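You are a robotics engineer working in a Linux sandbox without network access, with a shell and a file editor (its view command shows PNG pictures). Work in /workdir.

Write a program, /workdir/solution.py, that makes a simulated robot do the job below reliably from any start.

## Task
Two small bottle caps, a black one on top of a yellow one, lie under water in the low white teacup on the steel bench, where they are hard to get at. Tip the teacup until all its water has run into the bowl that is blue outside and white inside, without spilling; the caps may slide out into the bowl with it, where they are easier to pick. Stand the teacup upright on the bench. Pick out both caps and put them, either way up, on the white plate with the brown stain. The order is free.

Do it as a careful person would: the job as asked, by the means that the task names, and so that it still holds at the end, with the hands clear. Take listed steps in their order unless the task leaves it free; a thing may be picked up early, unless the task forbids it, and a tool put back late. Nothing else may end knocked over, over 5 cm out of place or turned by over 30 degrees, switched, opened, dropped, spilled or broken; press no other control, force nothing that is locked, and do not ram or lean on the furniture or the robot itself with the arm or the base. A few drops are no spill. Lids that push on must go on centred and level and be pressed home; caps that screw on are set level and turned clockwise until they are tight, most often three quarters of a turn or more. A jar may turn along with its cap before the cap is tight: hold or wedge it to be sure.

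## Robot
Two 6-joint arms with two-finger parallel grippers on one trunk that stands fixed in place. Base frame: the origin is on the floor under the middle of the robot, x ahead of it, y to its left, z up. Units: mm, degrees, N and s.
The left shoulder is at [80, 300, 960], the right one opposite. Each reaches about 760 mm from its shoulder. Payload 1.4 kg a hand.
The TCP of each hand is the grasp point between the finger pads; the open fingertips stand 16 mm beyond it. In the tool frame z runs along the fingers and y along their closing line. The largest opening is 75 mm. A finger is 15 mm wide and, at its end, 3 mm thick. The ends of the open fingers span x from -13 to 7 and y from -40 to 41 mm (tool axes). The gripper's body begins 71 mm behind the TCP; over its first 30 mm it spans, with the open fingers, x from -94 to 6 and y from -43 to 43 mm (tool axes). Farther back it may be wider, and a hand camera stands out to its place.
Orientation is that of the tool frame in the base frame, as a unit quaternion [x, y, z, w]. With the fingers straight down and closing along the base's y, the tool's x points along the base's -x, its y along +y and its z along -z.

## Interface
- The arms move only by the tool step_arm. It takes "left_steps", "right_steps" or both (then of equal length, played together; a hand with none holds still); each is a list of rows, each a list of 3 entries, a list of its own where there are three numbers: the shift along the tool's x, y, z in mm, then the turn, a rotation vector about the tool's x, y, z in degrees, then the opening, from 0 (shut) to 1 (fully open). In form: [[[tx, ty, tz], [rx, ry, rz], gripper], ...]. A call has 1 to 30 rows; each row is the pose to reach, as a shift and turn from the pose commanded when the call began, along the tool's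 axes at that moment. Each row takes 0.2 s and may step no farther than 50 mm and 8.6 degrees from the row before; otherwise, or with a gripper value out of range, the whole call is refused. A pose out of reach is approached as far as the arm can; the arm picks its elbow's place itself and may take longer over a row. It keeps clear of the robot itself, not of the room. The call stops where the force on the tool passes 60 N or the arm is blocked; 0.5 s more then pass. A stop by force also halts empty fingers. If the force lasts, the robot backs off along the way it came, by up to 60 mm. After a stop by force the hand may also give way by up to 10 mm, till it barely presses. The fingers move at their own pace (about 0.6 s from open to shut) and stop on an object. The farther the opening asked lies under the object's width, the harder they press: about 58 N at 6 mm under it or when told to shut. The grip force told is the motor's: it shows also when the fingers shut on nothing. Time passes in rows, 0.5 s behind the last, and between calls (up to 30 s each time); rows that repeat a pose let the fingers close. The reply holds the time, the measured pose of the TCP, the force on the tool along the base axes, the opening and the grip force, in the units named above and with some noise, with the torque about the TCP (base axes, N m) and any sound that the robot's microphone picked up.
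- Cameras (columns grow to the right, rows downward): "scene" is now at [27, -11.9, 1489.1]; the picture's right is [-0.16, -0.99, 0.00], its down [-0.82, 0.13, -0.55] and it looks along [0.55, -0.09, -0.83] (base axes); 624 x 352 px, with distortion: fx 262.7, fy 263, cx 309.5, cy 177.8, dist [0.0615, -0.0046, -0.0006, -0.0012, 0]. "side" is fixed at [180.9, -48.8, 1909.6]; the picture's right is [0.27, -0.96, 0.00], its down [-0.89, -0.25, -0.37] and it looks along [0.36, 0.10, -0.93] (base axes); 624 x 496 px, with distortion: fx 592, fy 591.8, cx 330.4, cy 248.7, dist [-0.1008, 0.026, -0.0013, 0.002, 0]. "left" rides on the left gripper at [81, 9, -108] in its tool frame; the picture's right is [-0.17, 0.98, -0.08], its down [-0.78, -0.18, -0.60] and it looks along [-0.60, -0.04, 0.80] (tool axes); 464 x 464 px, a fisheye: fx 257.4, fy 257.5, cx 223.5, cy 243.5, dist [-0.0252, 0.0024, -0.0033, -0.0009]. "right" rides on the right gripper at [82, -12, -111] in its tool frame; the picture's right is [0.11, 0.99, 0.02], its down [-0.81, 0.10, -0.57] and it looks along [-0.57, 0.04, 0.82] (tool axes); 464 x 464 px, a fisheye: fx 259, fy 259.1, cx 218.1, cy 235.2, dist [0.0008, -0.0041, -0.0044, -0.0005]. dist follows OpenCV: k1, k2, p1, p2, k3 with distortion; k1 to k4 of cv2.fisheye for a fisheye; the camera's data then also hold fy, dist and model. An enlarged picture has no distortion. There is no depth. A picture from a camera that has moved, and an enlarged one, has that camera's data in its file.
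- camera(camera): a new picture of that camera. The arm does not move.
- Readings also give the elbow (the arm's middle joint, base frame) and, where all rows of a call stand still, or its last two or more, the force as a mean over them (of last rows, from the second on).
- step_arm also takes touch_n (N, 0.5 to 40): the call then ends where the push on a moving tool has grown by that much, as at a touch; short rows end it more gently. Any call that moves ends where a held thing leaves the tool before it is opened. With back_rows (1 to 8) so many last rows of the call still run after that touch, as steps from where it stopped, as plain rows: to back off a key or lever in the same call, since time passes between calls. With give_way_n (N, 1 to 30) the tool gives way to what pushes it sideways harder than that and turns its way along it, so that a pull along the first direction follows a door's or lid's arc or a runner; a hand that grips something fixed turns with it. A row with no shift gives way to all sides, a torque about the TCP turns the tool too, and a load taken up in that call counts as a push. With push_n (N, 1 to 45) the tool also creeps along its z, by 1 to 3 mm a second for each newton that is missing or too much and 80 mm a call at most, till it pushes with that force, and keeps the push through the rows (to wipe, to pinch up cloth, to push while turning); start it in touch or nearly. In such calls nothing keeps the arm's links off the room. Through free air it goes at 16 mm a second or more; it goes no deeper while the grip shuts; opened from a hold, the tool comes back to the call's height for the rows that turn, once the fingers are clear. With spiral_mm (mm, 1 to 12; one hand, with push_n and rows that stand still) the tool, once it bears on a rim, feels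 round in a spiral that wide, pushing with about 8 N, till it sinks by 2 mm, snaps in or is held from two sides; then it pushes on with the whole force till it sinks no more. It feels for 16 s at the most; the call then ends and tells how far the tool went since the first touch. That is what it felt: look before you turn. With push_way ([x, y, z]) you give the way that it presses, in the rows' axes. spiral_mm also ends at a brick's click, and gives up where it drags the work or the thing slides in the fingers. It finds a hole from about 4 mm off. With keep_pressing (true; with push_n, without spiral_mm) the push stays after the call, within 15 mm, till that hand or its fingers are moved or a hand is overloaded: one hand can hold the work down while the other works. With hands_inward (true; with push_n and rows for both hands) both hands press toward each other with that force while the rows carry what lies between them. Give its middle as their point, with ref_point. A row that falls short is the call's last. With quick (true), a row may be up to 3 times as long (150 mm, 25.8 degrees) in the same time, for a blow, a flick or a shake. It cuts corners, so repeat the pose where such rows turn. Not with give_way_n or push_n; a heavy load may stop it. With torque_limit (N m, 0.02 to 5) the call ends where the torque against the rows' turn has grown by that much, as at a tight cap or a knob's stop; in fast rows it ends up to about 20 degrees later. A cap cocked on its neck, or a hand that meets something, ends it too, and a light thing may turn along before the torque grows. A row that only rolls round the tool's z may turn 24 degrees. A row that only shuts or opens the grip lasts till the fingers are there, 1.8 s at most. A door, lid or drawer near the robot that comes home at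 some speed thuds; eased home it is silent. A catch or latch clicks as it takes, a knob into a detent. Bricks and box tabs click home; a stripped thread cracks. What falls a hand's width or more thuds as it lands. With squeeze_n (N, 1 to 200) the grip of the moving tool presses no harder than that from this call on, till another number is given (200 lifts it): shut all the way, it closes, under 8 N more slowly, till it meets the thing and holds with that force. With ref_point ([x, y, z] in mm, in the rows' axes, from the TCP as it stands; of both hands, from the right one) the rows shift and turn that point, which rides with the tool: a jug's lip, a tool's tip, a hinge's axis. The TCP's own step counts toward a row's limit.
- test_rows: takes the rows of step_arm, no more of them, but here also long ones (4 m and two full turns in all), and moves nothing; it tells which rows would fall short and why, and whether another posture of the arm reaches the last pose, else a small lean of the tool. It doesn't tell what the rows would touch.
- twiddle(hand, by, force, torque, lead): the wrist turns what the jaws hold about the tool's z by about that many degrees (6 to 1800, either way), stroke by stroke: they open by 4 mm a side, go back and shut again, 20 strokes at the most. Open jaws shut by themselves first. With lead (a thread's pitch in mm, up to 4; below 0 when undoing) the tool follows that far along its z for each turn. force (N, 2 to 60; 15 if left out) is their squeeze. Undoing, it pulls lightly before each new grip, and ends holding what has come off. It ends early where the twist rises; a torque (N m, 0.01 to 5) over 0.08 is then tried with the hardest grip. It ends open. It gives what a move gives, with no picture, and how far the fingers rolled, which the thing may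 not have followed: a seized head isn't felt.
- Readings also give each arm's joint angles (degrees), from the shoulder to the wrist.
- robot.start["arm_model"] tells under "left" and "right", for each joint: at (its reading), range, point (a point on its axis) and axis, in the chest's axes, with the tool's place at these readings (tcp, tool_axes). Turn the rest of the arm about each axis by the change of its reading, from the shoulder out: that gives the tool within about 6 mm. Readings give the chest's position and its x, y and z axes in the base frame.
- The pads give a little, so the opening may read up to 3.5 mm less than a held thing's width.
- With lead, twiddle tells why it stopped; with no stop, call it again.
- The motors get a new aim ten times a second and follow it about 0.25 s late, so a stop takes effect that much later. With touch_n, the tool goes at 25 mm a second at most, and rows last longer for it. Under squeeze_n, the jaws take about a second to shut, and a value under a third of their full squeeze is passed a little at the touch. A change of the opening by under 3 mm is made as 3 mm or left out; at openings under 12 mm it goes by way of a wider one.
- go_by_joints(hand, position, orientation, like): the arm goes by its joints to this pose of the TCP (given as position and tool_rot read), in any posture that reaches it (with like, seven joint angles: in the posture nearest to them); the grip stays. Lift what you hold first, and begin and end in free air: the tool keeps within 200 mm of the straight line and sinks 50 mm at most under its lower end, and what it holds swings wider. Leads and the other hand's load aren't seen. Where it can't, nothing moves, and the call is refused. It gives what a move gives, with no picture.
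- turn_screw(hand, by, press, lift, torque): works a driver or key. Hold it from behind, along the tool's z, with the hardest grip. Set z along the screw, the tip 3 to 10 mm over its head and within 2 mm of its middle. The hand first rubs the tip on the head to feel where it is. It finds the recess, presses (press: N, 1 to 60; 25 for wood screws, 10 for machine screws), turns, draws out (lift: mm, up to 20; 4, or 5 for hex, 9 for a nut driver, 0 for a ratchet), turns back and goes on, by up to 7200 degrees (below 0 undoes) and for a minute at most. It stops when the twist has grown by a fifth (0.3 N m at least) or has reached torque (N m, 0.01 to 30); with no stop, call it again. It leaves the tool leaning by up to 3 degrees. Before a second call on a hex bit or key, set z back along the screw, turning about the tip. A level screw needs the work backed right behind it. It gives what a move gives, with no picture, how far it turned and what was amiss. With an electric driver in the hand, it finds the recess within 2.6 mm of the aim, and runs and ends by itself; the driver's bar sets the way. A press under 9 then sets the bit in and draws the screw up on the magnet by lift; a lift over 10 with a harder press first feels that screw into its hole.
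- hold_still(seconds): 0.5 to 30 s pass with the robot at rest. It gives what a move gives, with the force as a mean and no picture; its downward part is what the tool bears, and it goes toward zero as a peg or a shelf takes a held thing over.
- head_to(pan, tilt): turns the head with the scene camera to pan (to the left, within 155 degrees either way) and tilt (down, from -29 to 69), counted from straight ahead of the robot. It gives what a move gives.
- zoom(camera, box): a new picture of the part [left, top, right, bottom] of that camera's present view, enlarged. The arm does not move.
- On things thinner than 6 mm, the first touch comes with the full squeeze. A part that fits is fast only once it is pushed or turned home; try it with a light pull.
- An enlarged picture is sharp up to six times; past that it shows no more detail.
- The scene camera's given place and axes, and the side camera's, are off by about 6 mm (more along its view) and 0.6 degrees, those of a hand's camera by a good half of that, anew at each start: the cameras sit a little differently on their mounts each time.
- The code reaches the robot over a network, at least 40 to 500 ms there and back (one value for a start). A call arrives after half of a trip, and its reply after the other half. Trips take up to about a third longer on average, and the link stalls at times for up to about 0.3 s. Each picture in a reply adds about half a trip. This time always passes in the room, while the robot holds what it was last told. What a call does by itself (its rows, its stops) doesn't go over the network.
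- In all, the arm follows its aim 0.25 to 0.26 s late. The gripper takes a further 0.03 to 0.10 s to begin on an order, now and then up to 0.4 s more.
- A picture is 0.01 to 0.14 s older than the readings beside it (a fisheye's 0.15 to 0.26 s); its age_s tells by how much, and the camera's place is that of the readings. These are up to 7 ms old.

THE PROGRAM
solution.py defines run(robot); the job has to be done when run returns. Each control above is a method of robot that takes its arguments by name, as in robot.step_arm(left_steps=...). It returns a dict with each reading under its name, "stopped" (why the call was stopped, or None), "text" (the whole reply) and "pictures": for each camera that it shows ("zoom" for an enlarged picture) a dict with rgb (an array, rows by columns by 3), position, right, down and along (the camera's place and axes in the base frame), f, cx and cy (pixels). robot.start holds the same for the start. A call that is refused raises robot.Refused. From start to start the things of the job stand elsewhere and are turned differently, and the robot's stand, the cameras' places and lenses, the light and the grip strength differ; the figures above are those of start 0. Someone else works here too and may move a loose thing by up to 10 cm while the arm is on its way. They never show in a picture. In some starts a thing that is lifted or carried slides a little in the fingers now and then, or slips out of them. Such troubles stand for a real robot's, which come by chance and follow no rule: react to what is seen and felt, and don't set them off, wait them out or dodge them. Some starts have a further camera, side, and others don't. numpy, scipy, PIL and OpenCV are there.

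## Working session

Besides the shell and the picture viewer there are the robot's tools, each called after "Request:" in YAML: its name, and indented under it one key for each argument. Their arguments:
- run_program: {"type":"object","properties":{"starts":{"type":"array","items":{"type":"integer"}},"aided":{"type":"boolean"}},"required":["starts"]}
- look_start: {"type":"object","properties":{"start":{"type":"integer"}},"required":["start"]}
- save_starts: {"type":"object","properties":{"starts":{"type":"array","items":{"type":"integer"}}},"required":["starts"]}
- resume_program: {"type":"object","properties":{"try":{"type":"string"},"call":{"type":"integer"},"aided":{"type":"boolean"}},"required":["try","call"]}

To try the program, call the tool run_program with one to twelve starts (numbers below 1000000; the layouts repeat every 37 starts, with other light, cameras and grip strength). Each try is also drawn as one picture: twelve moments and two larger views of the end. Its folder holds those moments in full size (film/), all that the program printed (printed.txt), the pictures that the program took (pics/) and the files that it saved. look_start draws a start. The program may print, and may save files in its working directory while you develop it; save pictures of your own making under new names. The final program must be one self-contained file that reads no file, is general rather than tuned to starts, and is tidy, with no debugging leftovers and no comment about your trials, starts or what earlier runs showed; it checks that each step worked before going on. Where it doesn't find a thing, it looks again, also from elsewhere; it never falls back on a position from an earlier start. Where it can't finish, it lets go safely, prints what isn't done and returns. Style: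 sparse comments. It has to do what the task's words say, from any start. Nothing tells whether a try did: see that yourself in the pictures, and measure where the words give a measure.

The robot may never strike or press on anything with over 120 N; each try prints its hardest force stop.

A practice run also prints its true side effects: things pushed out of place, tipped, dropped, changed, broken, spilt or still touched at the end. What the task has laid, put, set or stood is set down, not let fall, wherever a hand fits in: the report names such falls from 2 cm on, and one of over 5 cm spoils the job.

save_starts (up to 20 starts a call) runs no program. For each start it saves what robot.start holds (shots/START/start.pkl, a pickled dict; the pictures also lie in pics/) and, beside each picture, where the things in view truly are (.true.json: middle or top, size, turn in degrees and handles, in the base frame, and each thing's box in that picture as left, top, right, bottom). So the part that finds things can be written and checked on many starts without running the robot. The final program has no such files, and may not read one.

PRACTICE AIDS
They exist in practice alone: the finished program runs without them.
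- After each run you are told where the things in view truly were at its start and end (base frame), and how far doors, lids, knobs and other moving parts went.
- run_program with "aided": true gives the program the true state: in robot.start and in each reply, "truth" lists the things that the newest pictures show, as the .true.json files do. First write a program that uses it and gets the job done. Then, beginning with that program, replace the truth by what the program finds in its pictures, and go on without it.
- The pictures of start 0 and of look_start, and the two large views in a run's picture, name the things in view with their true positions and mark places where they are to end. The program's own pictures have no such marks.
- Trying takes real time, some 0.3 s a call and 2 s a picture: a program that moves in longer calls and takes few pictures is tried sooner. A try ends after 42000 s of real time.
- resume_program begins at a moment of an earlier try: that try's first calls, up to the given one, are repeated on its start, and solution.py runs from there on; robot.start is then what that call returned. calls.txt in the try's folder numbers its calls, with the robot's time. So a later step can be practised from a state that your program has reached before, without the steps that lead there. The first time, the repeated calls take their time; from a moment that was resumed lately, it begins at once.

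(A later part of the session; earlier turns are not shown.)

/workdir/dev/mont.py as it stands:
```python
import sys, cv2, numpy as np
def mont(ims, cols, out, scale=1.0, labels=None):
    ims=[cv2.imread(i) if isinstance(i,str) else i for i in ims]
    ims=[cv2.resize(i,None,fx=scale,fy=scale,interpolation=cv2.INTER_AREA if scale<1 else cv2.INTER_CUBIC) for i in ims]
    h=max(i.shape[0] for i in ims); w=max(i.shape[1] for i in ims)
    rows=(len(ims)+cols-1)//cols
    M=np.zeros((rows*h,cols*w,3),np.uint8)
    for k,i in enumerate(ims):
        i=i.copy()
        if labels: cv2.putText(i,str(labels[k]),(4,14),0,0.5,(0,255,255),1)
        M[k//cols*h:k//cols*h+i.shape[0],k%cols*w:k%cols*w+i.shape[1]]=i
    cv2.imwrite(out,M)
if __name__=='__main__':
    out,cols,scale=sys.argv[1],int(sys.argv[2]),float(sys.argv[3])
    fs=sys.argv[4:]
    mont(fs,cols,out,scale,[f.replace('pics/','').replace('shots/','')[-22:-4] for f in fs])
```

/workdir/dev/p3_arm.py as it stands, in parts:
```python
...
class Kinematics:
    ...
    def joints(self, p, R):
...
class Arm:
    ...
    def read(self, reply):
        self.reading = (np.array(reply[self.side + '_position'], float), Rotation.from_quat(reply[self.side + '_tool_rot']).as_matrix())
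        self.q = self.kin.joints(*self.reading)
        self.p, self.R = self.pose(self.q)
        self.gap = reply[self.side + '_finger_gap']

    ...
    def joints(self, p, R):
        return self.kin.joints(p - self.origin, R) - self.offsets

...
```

View /tmp/m.png

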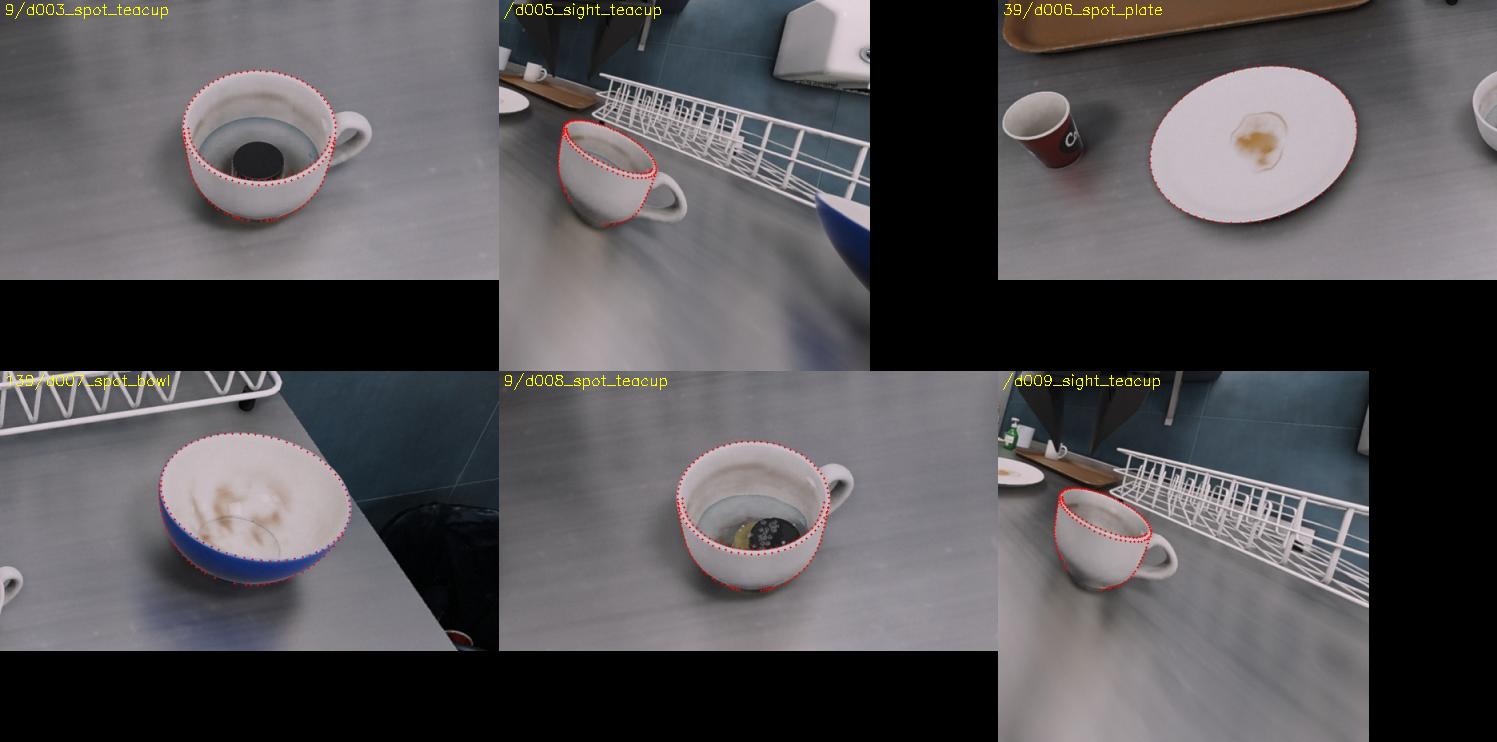

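```bash
cd /workdir && for d in runs/01[569]_* runs/02[34]_*; do echo -n "${d##*/}: "; sed -n '1,/^water 0.0$/p' $d/log.txt | grep -o ' g [0-9.]* [0-9.]*' | awk '$3>35{printf "%s ", $2; f=$3} END{print " F", f}'; done
```

```text
015_start0: 6.7 6.7 6.6 6.6 6.6 6.6 6.6 6.6 6.6 6.6 5.9 5.8  F 57.7
015_start4: 7.0 7.0 7.0 6.7 6.7 6.7 6.7 6.7 6.7 6.7 6.7 6.7  F 54.2
016_start112: 6.8 6.6 6.5 6.5 6.5 6.5 6.5 6.5 6.5 6.5 6.5 6.5  F 54.0
016_start113: 6.2 6.2 5.5 5.5 5.5 5.5 5.5 5.5 5.1 5.1 5.1 5.1  F 50.6
016_start114: 6.6 6.6 0.0  F 37.1
016_start116: 5.9 5.9 5.9 5.9 5.9 5.9 5.6 5.6 5.6 5.6 5.6 5.6  F 55.0
016_start117: 6.4 6.4 6.4 6.4 6.4 6.4 6.4 6.4 6.4 6.4 6.4 6.4  F 56.6
016_start118: 6.8 6.8 6.8 6.8 6.8 6.8 6.8 6.5 6.5 6.5 6.5 6.5  F 50.7
016_start119: 6.2 6.0 6.0 6.0 6.0 6.0 6.0 6.0 6.0 6.0 6.0 6.0  F 50.9
016_start120: 7.2 7.0 7.0 7.0 7.0 7.0 7.0 7.0 7.0 7.0 7.0 6.7  F 53.3
019_start114: 7.0 5.3 4.8 4.2 4.2 4.2 4.1 4.1 4.1 4.1 4.1 4.1  F 54.4
019_start121: 6.0 6.0 5.5 5.5 5.5 5.5 5.4 5.4 5.4 4.4 4.4 4.4  F 59.5
019_start122: 6.5 5.8 5.8 5.8 5.8 5.4 5.4 5.4 4.8 4.8 4.8 4.8  F 57.5
019_start123: 6.8 6.8 6.8 6.8 6.8 6.8 6.8 6.8 6.8 6.8 6.8 6.8  F 56.8
019_start124: 7.3 6.9 6.9 6.9 6.9 6.9 6.9 6.3 6.3 5.9 5.9 5.9  F 52.9
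019_start125: 6.6 6.6 6.5 6.5 6.5 6.5 6.4 6.4 6.4 6.4 6.4 6.4  F 55.6
019_start126: 7.2 7.2 6.8 6.8 6.8 6.8 6.8 6.8 6.1 6.1 6.1 6.1  F 57.4
019_start127: 6.8 6.8 6.0 5.8 5.8 5.8 5.3 5.3 5.3 4.9 4.9 4.9  F 55.9
019_start128: 7.5 7.5 7.5 7.5 7.5 7.2 7.2 7.2 7.2 7.2 7.2 7.2  F 58.2
019_start129: 6.6 6.5 6.5 6.5 6.5 6.3 6.3 6.1 6.3 6.1 6.1 6.1  F 59.2
023_start130: 6.5 6.5 6.5 6.5 6.0 6.0 6.0 6.0 6.0 5.5 5.5 5.5  F 55.5
023_start131: 6.2 6.2 5.5 5.5 5.5 5.5 5.5 5.5 5.5 4.9 4.9 4.9  F 59.1
023_start132: 6.6 6.6 6.6 6.6 6.3 6.1 6.1 5.8 5.8 5.1 5.1 5.1  F 51.9
023_start133: 7.5 7.3 7.0 7.0 7.0 7.0 6.2 6.2 6.2 6.2 6.2 6.2  F 57.2
023_start134: 6.8 6.5 6.5 6.5 6.5 6.5 6.5 6.5 5.8 5.8 5.8 5.8  F 50.6
023_start135: 7.1 7.1 7.1 7.1 7.0 7.0 7.0 7.0 7.0 7.0 7.0 7.0  F 51.4
023_start136: 6.9 6.9 6.9 6.9 6.9 6.9 6.7 6.7 6.7 6.7 6.7 6.7  F 55.2
023_start137: 6.6 6.6 6.6 6.6 6.6 6.5 6.5 6.5 6.5 6.5 6.5 6.5  F 54.8
023_start138: 6.7 6.3 6.3 6.3 6.3 6.3 6.3 6.3 6.3 6.3 6.3 6.3  F 57.6
024_start139: 7.2 7.0 5.6 5.0 5.0 5.0 5.8 5.8 5.6 5.6 5.0 4.9 4.7 4.7 4.7 4.1 4.1 4.1  F 51.6
024_start140: 7.2 6.9 6.9 6.9 6.9 6.9 6.9 6.6 6.6 6.6 6.6 6.6  F 51.0
024_start141: 6.9 6.9 6.6 6.6 6.6 6.3 6.3 6.3 6.3 5.7 5.7 5.7  F 56.2
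024_start142: 5.7 5.7 5.7 5.7 5.7 5.5 5.5 5.5 5.5 5.5 5.5 5.5  F 59.9
```

```bash
cd /workdir && sed -n '/^24 caps plate/,/^40 caps plate/p' runs/024_start139/log.txt | grep -v 'mount\|spot' | cut -c1-190; python3 dev/mont.py /tmp/m.png 4 0.8 runs/024_start139/d02[678]*.jpg runs/024_start139/d03[56]*.jpg runs/024_start139/d05[3789]*.jpg runs/024_start140/d033*.jpg runs/024_start142/d03[38]*.jpg
```

```text
24 caps plate
   r 178.6 [ 622 -279  984] e [0.4 0.8 3.4] r0.4 F [-8 -2 -2] q [ 48  52  98 -61] g 12.1 0.1 
25 sight bowl 1.0 [ 615.  -363.2  925.2] d [-0.4 -1.  -0.7] tilt [ 0.2 -0.8]
     cal [ -0.7  -0.1  -0.4  -1.4   0.9  -0.3 -11.5  -7.9   3. ] res [-0.3 -0.8 -0.5] [ 0.2 -0.7]
26 caps bowl black [ 9.  10.5] full 0.96 cov 0.00;
pick black 6.08 [50.  37.5  0.  50.   0.   0.2 99. ]
   r 181.9 [ 619 -358  963] e [-0.7 -5.  -5.4] r0.7 F [10 -3  2] q [ 43  55  58 -48] g 50.0 0.1 
27 sight bowl 0.85 [ 616.9 -359.8  928.9] d [1.8 3.2 3.5] tilt [-0.9 -1.3]
     cal [ -0.6   0.2  -0.4  -1.6   1.4  -0.1 -12.1  -7.6   4.1] res [1.4 1.9 1.7] [-0.6 -1.1]
28 caps hover black [7. 5.] full 0.73 cov 0.00;
moved [-2.  -5.5  0. ] shift [1.8 2.7 2.3]
   r 184.5 [ 622 -357  909] e [-2.1  5.   3.2] r0.5 F [-6  1 -1] q [ 24  68  58 -48] g 50.0 0.0 
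   r 186.9 [ 622 -357  885] e [ 4.3 -1.5 11.8] r1.9 F [-1  1  1] q [ 34  59  58 -48] g 50.0 0.0 
   r 189.2 [ 622 -357  885] e [ 5.1 -0.6 10.4] r2.1 F [ 2 -1  5] q [ 35  58  58 -48] g 50.0 0.0 
TRUE dri [10.  9. 15.] 2; lid [ 72. 247.   7.] 180; pad [16.1  8.1 28.8]
   r 190.9 [ 628 -357  896] e [0. 0. 0.] r0.0 F [ 2 -1  6] q [ 35  59  58 -48] g 50.0 0.1 
   r 192.9 [ 628 -357  926] e [-1.2 -0.6 -8.4] r0.9 F [-4  1 -2] q [ 42  54  57 -48] g 50.0 0.0 
   r 198.3 [ 233 -521 1040] e [ 1.5  1.3 -0.2] r0.8 F [ 2 -2  2] q [92 75 89  2] g 50.0 0.1 
32 caps plate
   r 206.1 [ 623 -278  984] e [ 2.2 -2.7  7. ] r0.7 F [-2 -1 -1] q [ 46  54  97 -62] g 50.0 0.0 
33 sight bowl 1.0 [ 615.5 -362.6  924.8] d [-1.1 -1.3 -1.1] tilt [ 0.  -0.2]
     cal [ -0.6   0.2  -0.4  -1.6   1.4  -0.2 -12.   -7.7   4.1] res [-0.9 -1.1 -1. ] [ 0.  -0.1]
34 caps bowl black [ 8.5 10.8] full 0.98 cov 0.00;
pick black 6.34 [50.  37.5  0.  50.   0.   0.4 99. ]
   r 209.4 [ 619 -357  963] e [ 0.4 -3.4 -5.8] r0.7 F [ 9 -2  1] q [ 42  56  58 -48] g 50.0 0.1 
35 sight bowl 0.85 [ 617.2 -358.6  927. ] d [1.5 3.8 2. ] tilt [-0.5 -1. ]
     cal [ -0.6   0.3  -0.5  -1.7   1.5  -0.1 -12.4  -7.6   4.8] res [0.6 2.3 0.5] [-0.4 -0.9]
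36 caps hover black [6.5 5.8] full 0.77 cov 0.00;
moved [-2. -5.  0.] shift [1.5 3.4 1.5]
   r 212.1 [ 622 -355  909] e [-2.4  3.   2.3] r0.4 F [-5  1  0] q [ 26  67  58 -47] g 50.0 0.1 
   r 214.5 [ 622 -355  885] e [ 5.3 -2.3 12.2] r2.0 F [ 7 -2  3] q [ 34  59  58 -48] g 50.0 0.1 
   r 216.9 [ 622 -355  885] e [-3.2  0.1 -1.7] r0.7 F [ 3 -1  3] q [ 37  59  58 -48] g 50.0 0.1 
TRUE dri [-2. 17. 24.] 90; lid [ 71. 247.   7.] 180; pad [ 6.8  9.5 16.6]
   r 221.2 [ 621 -354  883] e [0. 0. 0.] r0.0 F [0 0 4] q [ 36  59  57 -48] g 18.4 12.7 
   r 224.1 [ 622 -355  935] e [ 1.2 -1.2  1.8] r0.8 F [-1  0  0] q [ 36  60  58 -48] g 0.0 0.7 ['stopped in row 10 (right hand): the held thing left the tool; the commanded pose is now the m
   r 225.9 [ 623 -356  936] e [0. 0. 0.] r0.0 F [1 0 0] q [ 36  60  58 -48] g 40.0 0.0 
   r 227.9 [ 623 -356  966] e [-0.4 -0.   0.3] r0.6 F [-7  1 -2] q [ 39  57  57 -48] g 40.0 0.0 
   r 232.9 [ 233 -521 1040] e [0.3 2.3 1.3] r0.8 F [ 1 -1  1] q [92 75 89  2] g 40.0 0.0 
40 caps plate
```

View /tmp/m.png

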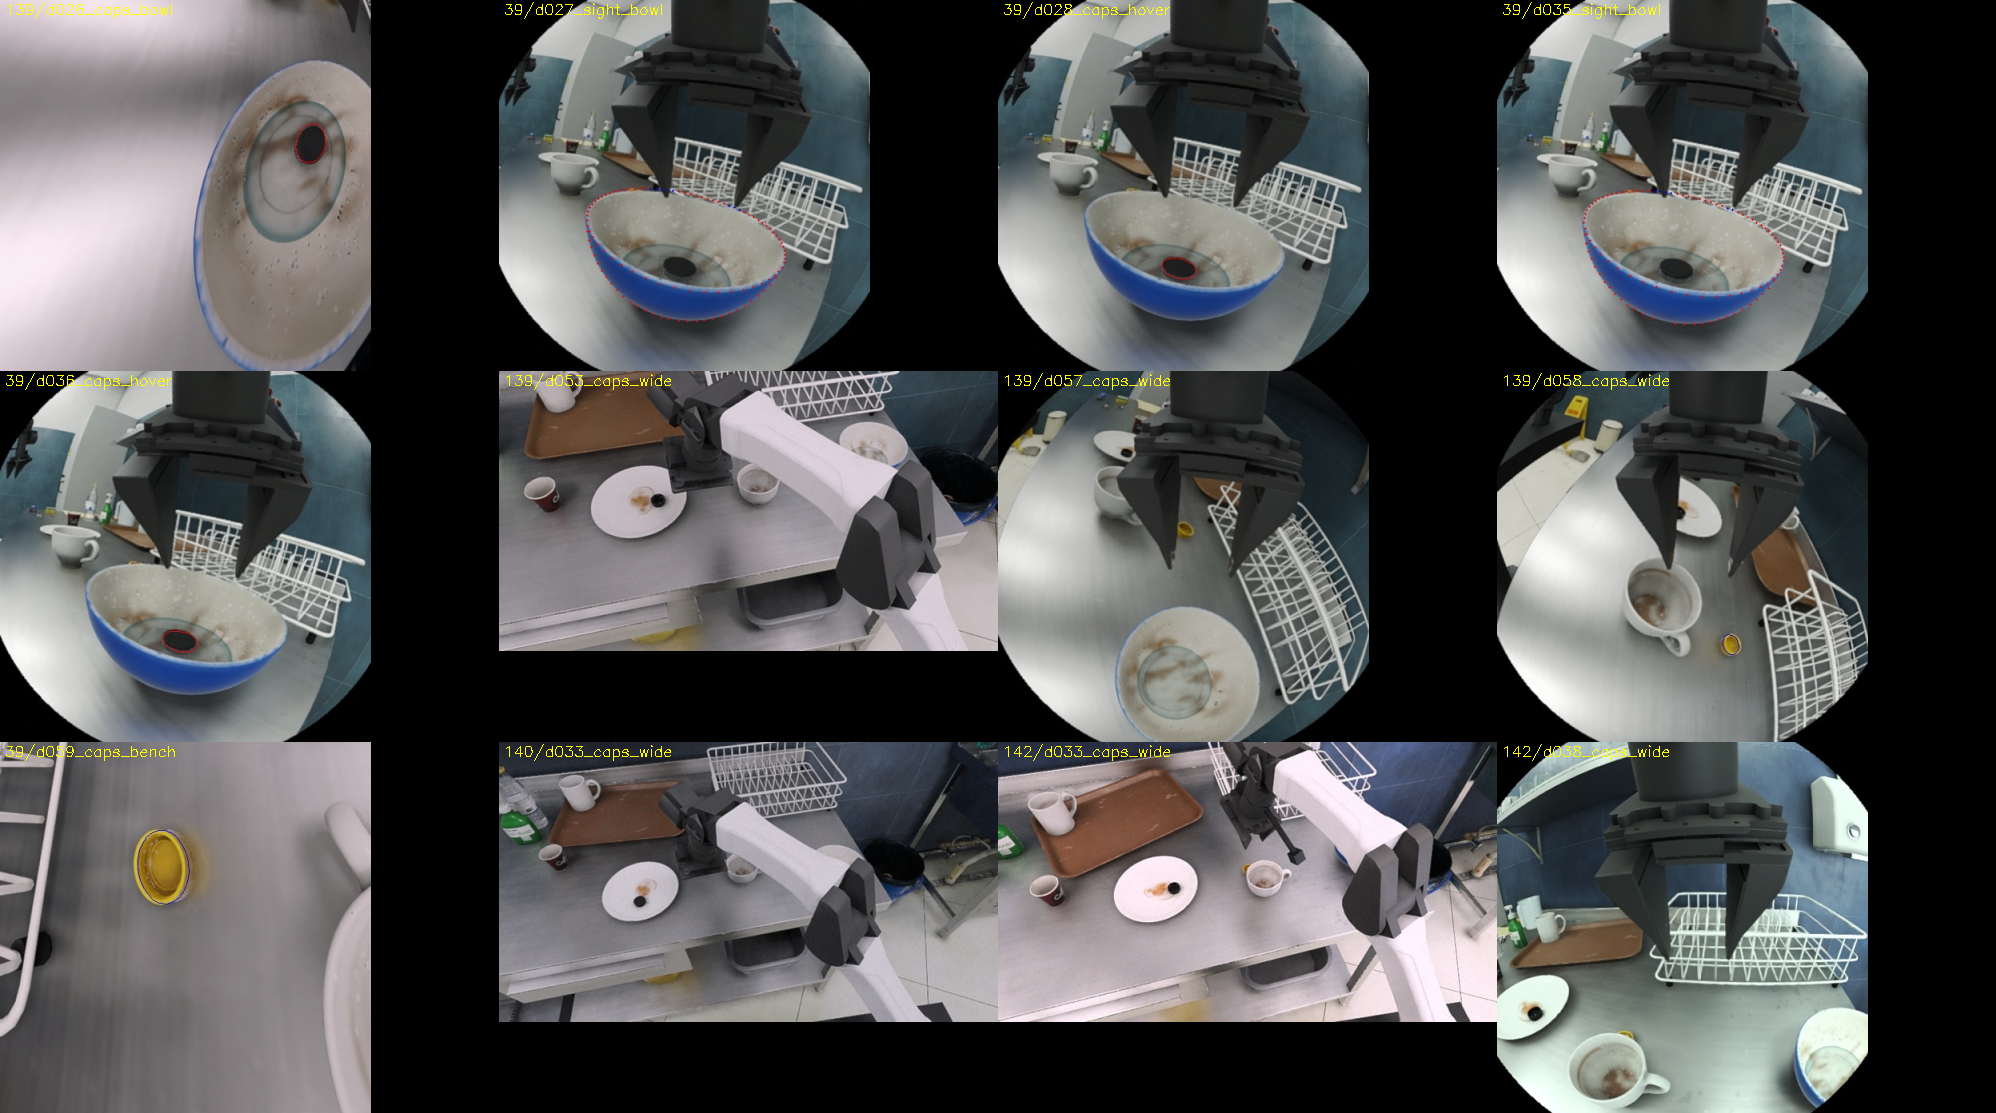

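```bash
cd /workdir && cat > dev/t40.py <<'E'
import re,glob,sys,numpy as np
np.set_printoptions(suppress=True,precision=1,linewidth=200)
num=lambda s:[float(x) for x in re.findall(r'-?\d+\.?\d*',s)]
for d in sorted(sum([glob.glob(a) for a in sys.argv[1:]],[])):
    L=open(d+'/log.txt').read().split('\n')
    for i,l in enumerate(L):
        if l.startswith('pick ') and 'inf' not in l:
            w=num(l[l.index('['):]); mv=[]
            for m in L[i+1:i+16]:
                if m.startswith('lay') or 'spot' in m: break
                if m.startswith('   r '): mv.append(num(m.split("['")[0]))
            p=np.array(mv[0][1:4]); az=np.arctan2(p[1]+300,p[0]-60)+np.radians(w[0]); n=np.array([-np.sin(az),np.cos(az),0])
            k=[j for j,m in enumerate(mv) if m[7]==0 and not any(m[4:7])]
            k=k[0] if k else len(mv)-1
            print(d[5:8],d[14:],l.split()[1][0],'r%d'%np.hypot(p[1]+300,p[0]-60),'off%d lean%d op%d lift%d rise%.0f'%(w[0],w[1],w[3],w[4],w[5]),'lat',np.array([n@m[4:7] for m in mv[:k]]),'z',np.array([m[6] for m in mv[1:k]]),'q3',min(m[11] for m in mv[:k]),'gap',mv[k][15])
E
python3 dev/t40.py 'runs/019_*' 'runs/023_*' 'runs/024_*'
```

```text
019 114 y r500 off40 lean25 op50 lift0 rise2 lat [ 1.   0.3 -0.4] z [1.2 2.2] q3 35.0 gap 30.3
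019 114 b r538 off-20 lean30 op44 lift0 rise4 lat [ 0.5 -0.7 -0.4] z [ 3.6 -0.2] q3 34.0 gap 29.8
019 121 b r361 off50 lean27 op50 lift0 rise0 lat [ 0.2 -0.6  0.7] z [ 0.4 -0.5] q3 96.0 gap 29.7
019 121 y r345 off60 lean25 op50 lift0 rise0 lat [-3.9 -1.5  0.3] z [ 1.4 -0.9] q3 95.0 gap 30.7
019 122 b r416 off60 lean25 op50 lift5 rise0 lat [-1.6  0.2 -0.3] z [-0.4  2.9] q3 74.0 gap 29.6
019 122 y r418 off0 lean27 op50 lift0 rise0 lat [-0.   0.1  0.2] z [-0.  -1.5] q3 90.0 gap 11.9
019 123 b r347 off10 lean27 op50 lift0 rise2 lat [-0.5 -0.1  0.4] z [-0.9 -1.9] q3 105.0 gap 29.6
019 123 y r318 off50 lean27 op50 lift0 rise0 lat [-0.9  1.  -0.3] z [-4.1 -1.3] q3 105.0 gap 30.8
019 124 y r560 off50 lean30 op50 lift0 rise0 lat [ 1.2  1.1 -0.9] z [ 2.5 -1.4] q3 38.0 gap 31.4
019 124 b r551 off-60 lean30 op44 lift0 rise2 lat [-0.4  1.7 -1.2] z [4.9 2.7] q3 32.0 gap 29.4
019 125 y r482 off0 lean27 op50 lift0 rise2 lat [-0.5 -1.4 -0.5] z [2.  2.6] q3 67.0 gap 30.4
019 125 b r448 off50 lean22 op44 lift0 rise4 lat [ 3.3 -0.6 -1.4] z [ 3.7 -0.6] q3 61.0 gap 29.9
019 126 b r492 off-50 lean27 op50 lift0 rise0 lat [-0.6  0.4  0.8] z [2.6 2.3] q3 51.0 gap 29.5
019 126 y r464 off-30 lean22 op50 lift0 rise1 lat [1.2 0.6 0.6] z [3.9 1.5] q3 65.0 gap 30.6
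019 127 y r500 off30 lean27 op50 lift0 rise0 lat [ 0.2 -0.4 -0.6] z [-1.1  3. ] q3 62.0 gap 30.8
019 127 b r522 off50 lean27 op50 lift0 rise1 lat [-0.1 -1.1 -0.1] z [ 3.1 -2.7] q3 37.0 gap 29.9
019 128 y r533 off50 lean27 op50 lift0 rise0 lat [-0.2 -0.5 -0.1] z [-4.7  2.5] q3 42.0 gap 30.3
019 128 b r543 off60 lean30 op44 lift0 rise3 lat [ 0.9 -0.9 -0.3  0. ] z [-0.6 -4.7 -3.8] q3 28.0 gap 30.0
019 129 y r517 off-60 lean22 op50 lift0 rise1 lat [ 1.4 -0.6  0.2] z [ 2.  -0.8] q3 32.0 gap 30.4
019 129 b r517 off60 lean22 op50 lift0 rise2 lat [-1.1 -1.   1.6] z [-3.1  1.3] q3 29.0 gap 29.9
023 130 y r520 off-50 lean27 op50 lift0 rise0 lat [-1.1 -0.6  0.6  1.9] z [0.1 3.7 1.7] q3 43.0 gap 30.7
023 130 b r521 off-70 lean32 op50 lift0 rise1 lat [ 0.7 -1.   1.1] z [-0.8  2.5] q3 35.0 gap 29.9
023 131 y r456 off40 lean27 op50 lift5 rise0 lat [-0.7  1.1 -0.2] z [-1.2  1. ] q3 75.0 gap 30.9
023 131 b r442 off40 lean22 op44 lift0 rise2 lat [ 1.2 -0.2  0.4] z [-1.8 -0.7] q3 74.0 gap 30.2
023 132 b r304 off-40 lean22 op50 lift0 rise2 lat [ 0.7 -2.8  0.3] z [-1.8 -0.8] q3 109.0 gap 30.9
023 132 y r322 off-60 lean27 op50 lift0 rise0 lat [-1.3 -0.6 -1.1] z [-1.5  0.9] q3 105.0 gap 30.9
023 133 b r499 off50 lean27 op50 lift0 rise0 lat [-1.4  2.1  0.3  0.4] z [-5.9  3.5  2.4] q3 53.0 gap 29.9
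023 133 y r485 off70 lean25 op50 lift0 rise1 lat [ 0.4 -0.2 -0. ] z [-1.6  2.7] q3 44.0 gap 30.8
023 134 y r504 off0 lean22 op50 lift0 rise2 lat [ 2.5  0.4 -1.7] z [ 0.5 -1.7] q3 43.0 gap 31.0
023 134 b r532 off50 lean27 op50 lift0 rise2 lat [ 0.6 -0.9  0.3] z [ 0.  -2.9] q3 30.0 gap 29.9
023 135 y r520 off-70 lean30 op50 lift0 rise2 lat [-3.4 -0.3 -0.7] z [-0.9  2.4] q3 35.0 gap 30.8
023 135 b r513 off-60 lean22 op50 lift0 rise1 lat [-0.3 -2.3 -0.1] z [-5.   1.5] q3 33.0 gap 30.1
023 136 y r309 off0 lean22 op50 lift0 rise1 lat [-0.7  0.3 -0.1] z [-1.5 -1.2] q3 112.0 gap 30.8
023 136 b r347 off20 lean27 op44 lift0 rise2 lat [-0.4 -0.1  0.8] z [-1.8 -0.2] q3 107.0 gap 30.2
023 137 b r471 off-60 lean27 op50 lift5 rise0 lat [-0.1 -0.2 -0.4] z [0.8 1.6] q3 52.0 gap 28.2
023 137 b r459 off-40 lean22 op50 lift0 rise2 lat [-0.5 -0.4 -0.5] z [0.1 1.8] q3 61.0 gap 29.8
023 138 y r430 off40 lean27 op50 lift0 rise0 lat [ 0.8 -0.4  0.8] z [ 1.3 -2.3] q3 74.0 gap 30.3
023 138 b r420 off-90 lean25 op44 lift0 rise2 lat [-2.4  0.4 -2.3] z [-1.4  2.7] q3 60.0 gap 30.7
024 139 y r540 off10 lean27 op50 lift5 rise0 lat [-0.7  2.4 -0.2] z [-2.  -2.8] q3 40.0 gap 31.3
024 139 b r562 off50 lean37 op50 lift0 rise0 lat [-3.1  5.1 -4.1 -4. ] z [ 3.2 11.8 10.4] q3 24.0 gap 50.0
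024 139 b r561 off50 lean37 op50 lift0 rise0 lat [-2.7  3.8 -5.3  2.3] z [ 2.3 12.2 -1.7] q3 26.0 gap 18.4
024 139 b r549 off30 lean25 op50 lift0 rise2 lat [-3.   4.5 -2.3] z [4.1 0.6] q3 35.0 gap 30.6
024 139 y r649 off10 lean47 op50 lift0 rise5 lat [-0.6 -0.2 -1.8] z [0.5 1.6] q3 30.0 gap 31.5
024 140 y r439 off-60 lean27 op50 lift0 rise0 lat [-0.4 -0.  -0.7] z [-0.9  0.5] q3 62.0 gap 30.9
024 140 b r419 off-40 lean22 op44 lift0 rise2 lat [-1.  -0.5 -0.5] z [ 0.6 -1.1] q3 71.0 gap 29.7
024 140 y r515 off0 lean27 op50 lift0 rise1 lat [0.1 0.3 0.3] z [-0.6  2.5] q3 54.0 gap 30.9
024 141 b r411 off20 lean22 op50 lift0 rise2 lat [-1.  -0.7  0.3] z [0.6 0.9] q3 76.0 gap 29.7
024 141 y r441 off80 lean27 op50 lift0 rise0 lat [ 1.   0.3 -1.5 -1.3] z [0.3 3.2 1.4] q3 54.0 gap 30.9
024 141 b r596 off10 lean37 op50 lift0 rise1 lat [-1.6 -1.3 -1.3] z [4.4 1.4] q3 31.0 gap 29.4
024 141 b r641 off0 lean47 op50 lift0 rise1 lat [-0.2  1.2  0.3] z [4.9 1.2] q3 33.0 gap 30.0
024 142 y r491 off-80 lean27 op50 lift0 rise0 lat [-0.6 -0.3 -1.4] z [-2.4 -1.3] q3 44.0 gap 32.0
024 142 b r492 off-70 lean27 op50 lift0 rise0 lat [-0.6 -2.2  0.4] z [-2.   1.3] q3 43.0 gap 29.9
```

```bash
cd /workdir && python3 - <<'E'
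import numpy as np
np.set_printoptions(suppress=True,precision=2,linewidth=200)
for s in ('024_start139','024_start140'):
    J=np.loadtxt('runs/%s/joints.txt'%s)
    for j in (0,4):
        print(s,j,'up',J[J[:,j]>0][:,6+j]); print(s,j,'dn',J[J[:,j]<0][:,6+j])
E
grep -B1 -A12 '^pick yellow 8.4' runs/024_start139/log.txt | grep '^   r' | cut -c1-130
```

```text
024_start139 0 up [-0.14  0.09  0.05  0.02  0.37  0.31  0.16  0.03  0.15  0.22  0.15 -0.19  0.2  -0.12  0.24  0.29  0.15  0.2   0.42  0.13  0.12  0.21  0.22  0.14  0.42  0.35  0.18  0.11]
024_start139 0 dn [-0.38 -0.28 -0.18 -0.89 -0.29 -0.28 -0.28 -0.28 -0.2  -0.3  -0.26 -0.23 -0.05 -0.05 -0.42 -0.32  0.12  0.1  -0.32  0.11  0.    0.12 -0.36 -0.21  0.   -0.03 -0.29  0.17 -0.09 -0.23 -0.25 -0.22]
024_start139 4 up [-0.3   0.03  0.53  1.58  0.84 -0.06  1.56  1.19  0.32  0.18  0.35  0.07  0.28  0.38  0.13  0.24  0.16  0.14  0.31  0.27  0.03  0.4   0.04  0.09  0.26  0.23  0.48 -0.15  0.42]
024_start139 4 dn [ 0.02 -0.35  0.44 -0.47 -0.13 -0.33 -0.13  0.04 -0.82 -1.56 -1.65 -1.17  0.15 -0.18 -0.42 -0.2  -0.58 -0.14 -0.45  0.    0.02 -0.11 -0.08  0.06  0.15 -0.26  0.06  0.04 -0.14  0.09 -0.07 -0.07]
024_start140 0 up [0.2  0.23 0.23 0.16 0.19 0.23 0.27 0.26 0.21 0.14 0.23 0.36 0.28 0.33 0.17 0.15 0.31 0.37 0.2  0.28]
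024_start140 0 dn [-0.25 -0.14 -0.11 -0.35 -0.17 -0.22 -0.26 -0.27 -0.07 -0.37 -0.09 -0.44 -0.18 -0.39 -0.14 -0.02 -0.26]
024_start140 4 up [-0.33  0.33  0.45  0.35  1.74  1.43  0.69  0.44  0.41  0.24  0.3  -0.09  0.45  0.29  0.54]
024_start140 4 dn [ 0.    0.41 -0.89 -1.3  -2.16 -2.07  0.16 -0.25 -0.04 -0.42  0.03 -0.34 -0.09 -0.16 -0.09 -0.44 -0.03 -0.26  0.01  0.03 -0.03 -0.26 -0.11 -0.34]
   r 141.5 [ 598 -354  971] e [ 1.2 -0.6 -3.5] r0.3 F [ 0  0 -1] q [40 60 84 -8] g 50.2 0.1 
   r 144.2 [ 600 -363  915] e [ 1.3  2.5 -2. ] r0.3 F [-5  1 -1] q [43 57 84 -9] g 50.2 0.0 
   r 146.4 [ 600 -363  891] e [-0.7 -0.3 -2.8] r0.3 F [6 0 0] q [50 51 84 -9] g 50.2 0.0 
   r 149.5 [ 600 -363  889] e [0. 0. 0.] r0.0 F [0 0 0] q [50 50 84 -9] g 31.3 10.9 
   r 152.1 [ 600 -363  941] e [-0.1  1.8  0.6] r0.5 F [-7  2 -2] q [34 64 83 -9] g 31.3 10.6 
```

```bash
cd /workdir && python3 - <<'E'
import numpy as np,glob
np.set_printoptions(suppress=True,precision=2,linewidth=200)
A=[]
for f in glob.glob('runs/01[69]_*/joints.txt')+glob.glob('runs/02[34]_*/joints.txt'):
    J=np.loadtxt(f); A.append(np.c_[J[1:],np.diff(J[:,18:24],axis=0),J[:-1,:6]])
A=np.concatenate(A); A=A[np.abs(A[:,12:18]).sum(1)==0]
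for j in range(3):
  for lo,hi in((0,.1),(.1,.3),(.3,.6),(.6,1),(1,2),(2,5),(5,15),(15,200)):
    out=[]
    for d in(-1,1):
        m=(A[:,j]==d)&(np.abs(A[:,24+j])>=lo)&(np.abs(A[:,24+j])<hi); v=A[m,6+j]
        out.append('n%3d mean %5.2f sd %.2f'%(len(v),v.mean() if len(v) else 0,v.std() if len(v) else 0))
    print(j,lo,hi,*out,sep='\t')
E
```

```text
0	0	0.1	n 10 mean -0.15 sd 0.10	n 13 mean  0.13 sd 0.08
0	0.1	0.3	n 26 mean -0.17 sd 0.11	n 45 mean  0.15 sd 0.09
0	0.3	0.6	n 24 mean -0.14 sd 0.15	n 18 mean  0.13 sd 0.09
0	0.6	1	n  7 mean -0.23 sd 0.15	n 19 mean  0.10 sd 0.14
0	1	2	n  8 mean -0.18 sd 0.10	n  8 mean  0.16 sd 0.14
0	2	5	n 15 mean -0.23 sd 0.10	n  8 mean  0.20 sd 0.05
0	5	15	n 37 mean -0.20 sd 0.09	n 26 mean  0.20 sd 0.07
0	15	200	n133 mean -0.24 sd 0.19	n188 mean  0.17 sd 0.11
1	0	0.1	n  3 mean -1.20 sd 0.19	n  6 mean  0.68 sd 0.27
1	0.1	0.3	n  7 mean -1.03 sd 0.23	n  9 mean  0.86 sd 0.49
1	0.3	0.6	n 15 mean -0.90 sd 0.18	n 13 mean  0.78 sd 0.58
1	0.6	1	n 11 mean -0.93 sd 0.24	n 19 mean  0.55 sd 0.31
1	1	2	n 30 mean -0.70 sd 0.43	n 41 mean  0.75 sd 0.54
1	2	5	n 61 mean -0.85 sd 0.35	n116 mean  0.65 sd 0.34
1	5	15	n 87 mean -0.76 sd 0.39	n 68 mean  0.80 sd 0.59
1	15	200	n153 mean -0.61 sd 0.35	n105 mean  0.57 sd 0.57
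2	0	0.1	n  0 mean  0.00 sd 0.00	n  0 mean  0.00 sd 0.00
2	0.1	0.3	n  3 mean -0.53 sd 0.18	n  2 mean  0.32 sd 0.20
2	0.3	0.6	n  3 mean -0.16 sd 0.49	n  3 mean -0.31 sd 0.31
2	0.6	1	n 10 mean -0.61 sd 0.68	n  3 mean  0.47 sd 0.14
2	1	2	n 16 mean -0.42 sd 0.79	n  9 mean  0.42 sd 0.32
2	2	5	n 42 mean -0.40 sd 0.69	n 90 mean  0.25 sd 0.55
2	5	15	n141 mean -0.64 sd 0.89	n136 mean  0.19 sd 0.58
2	15	200	n124 mean -0.35 sd 1.16	n162 mean  0.33 sd 0.45
```

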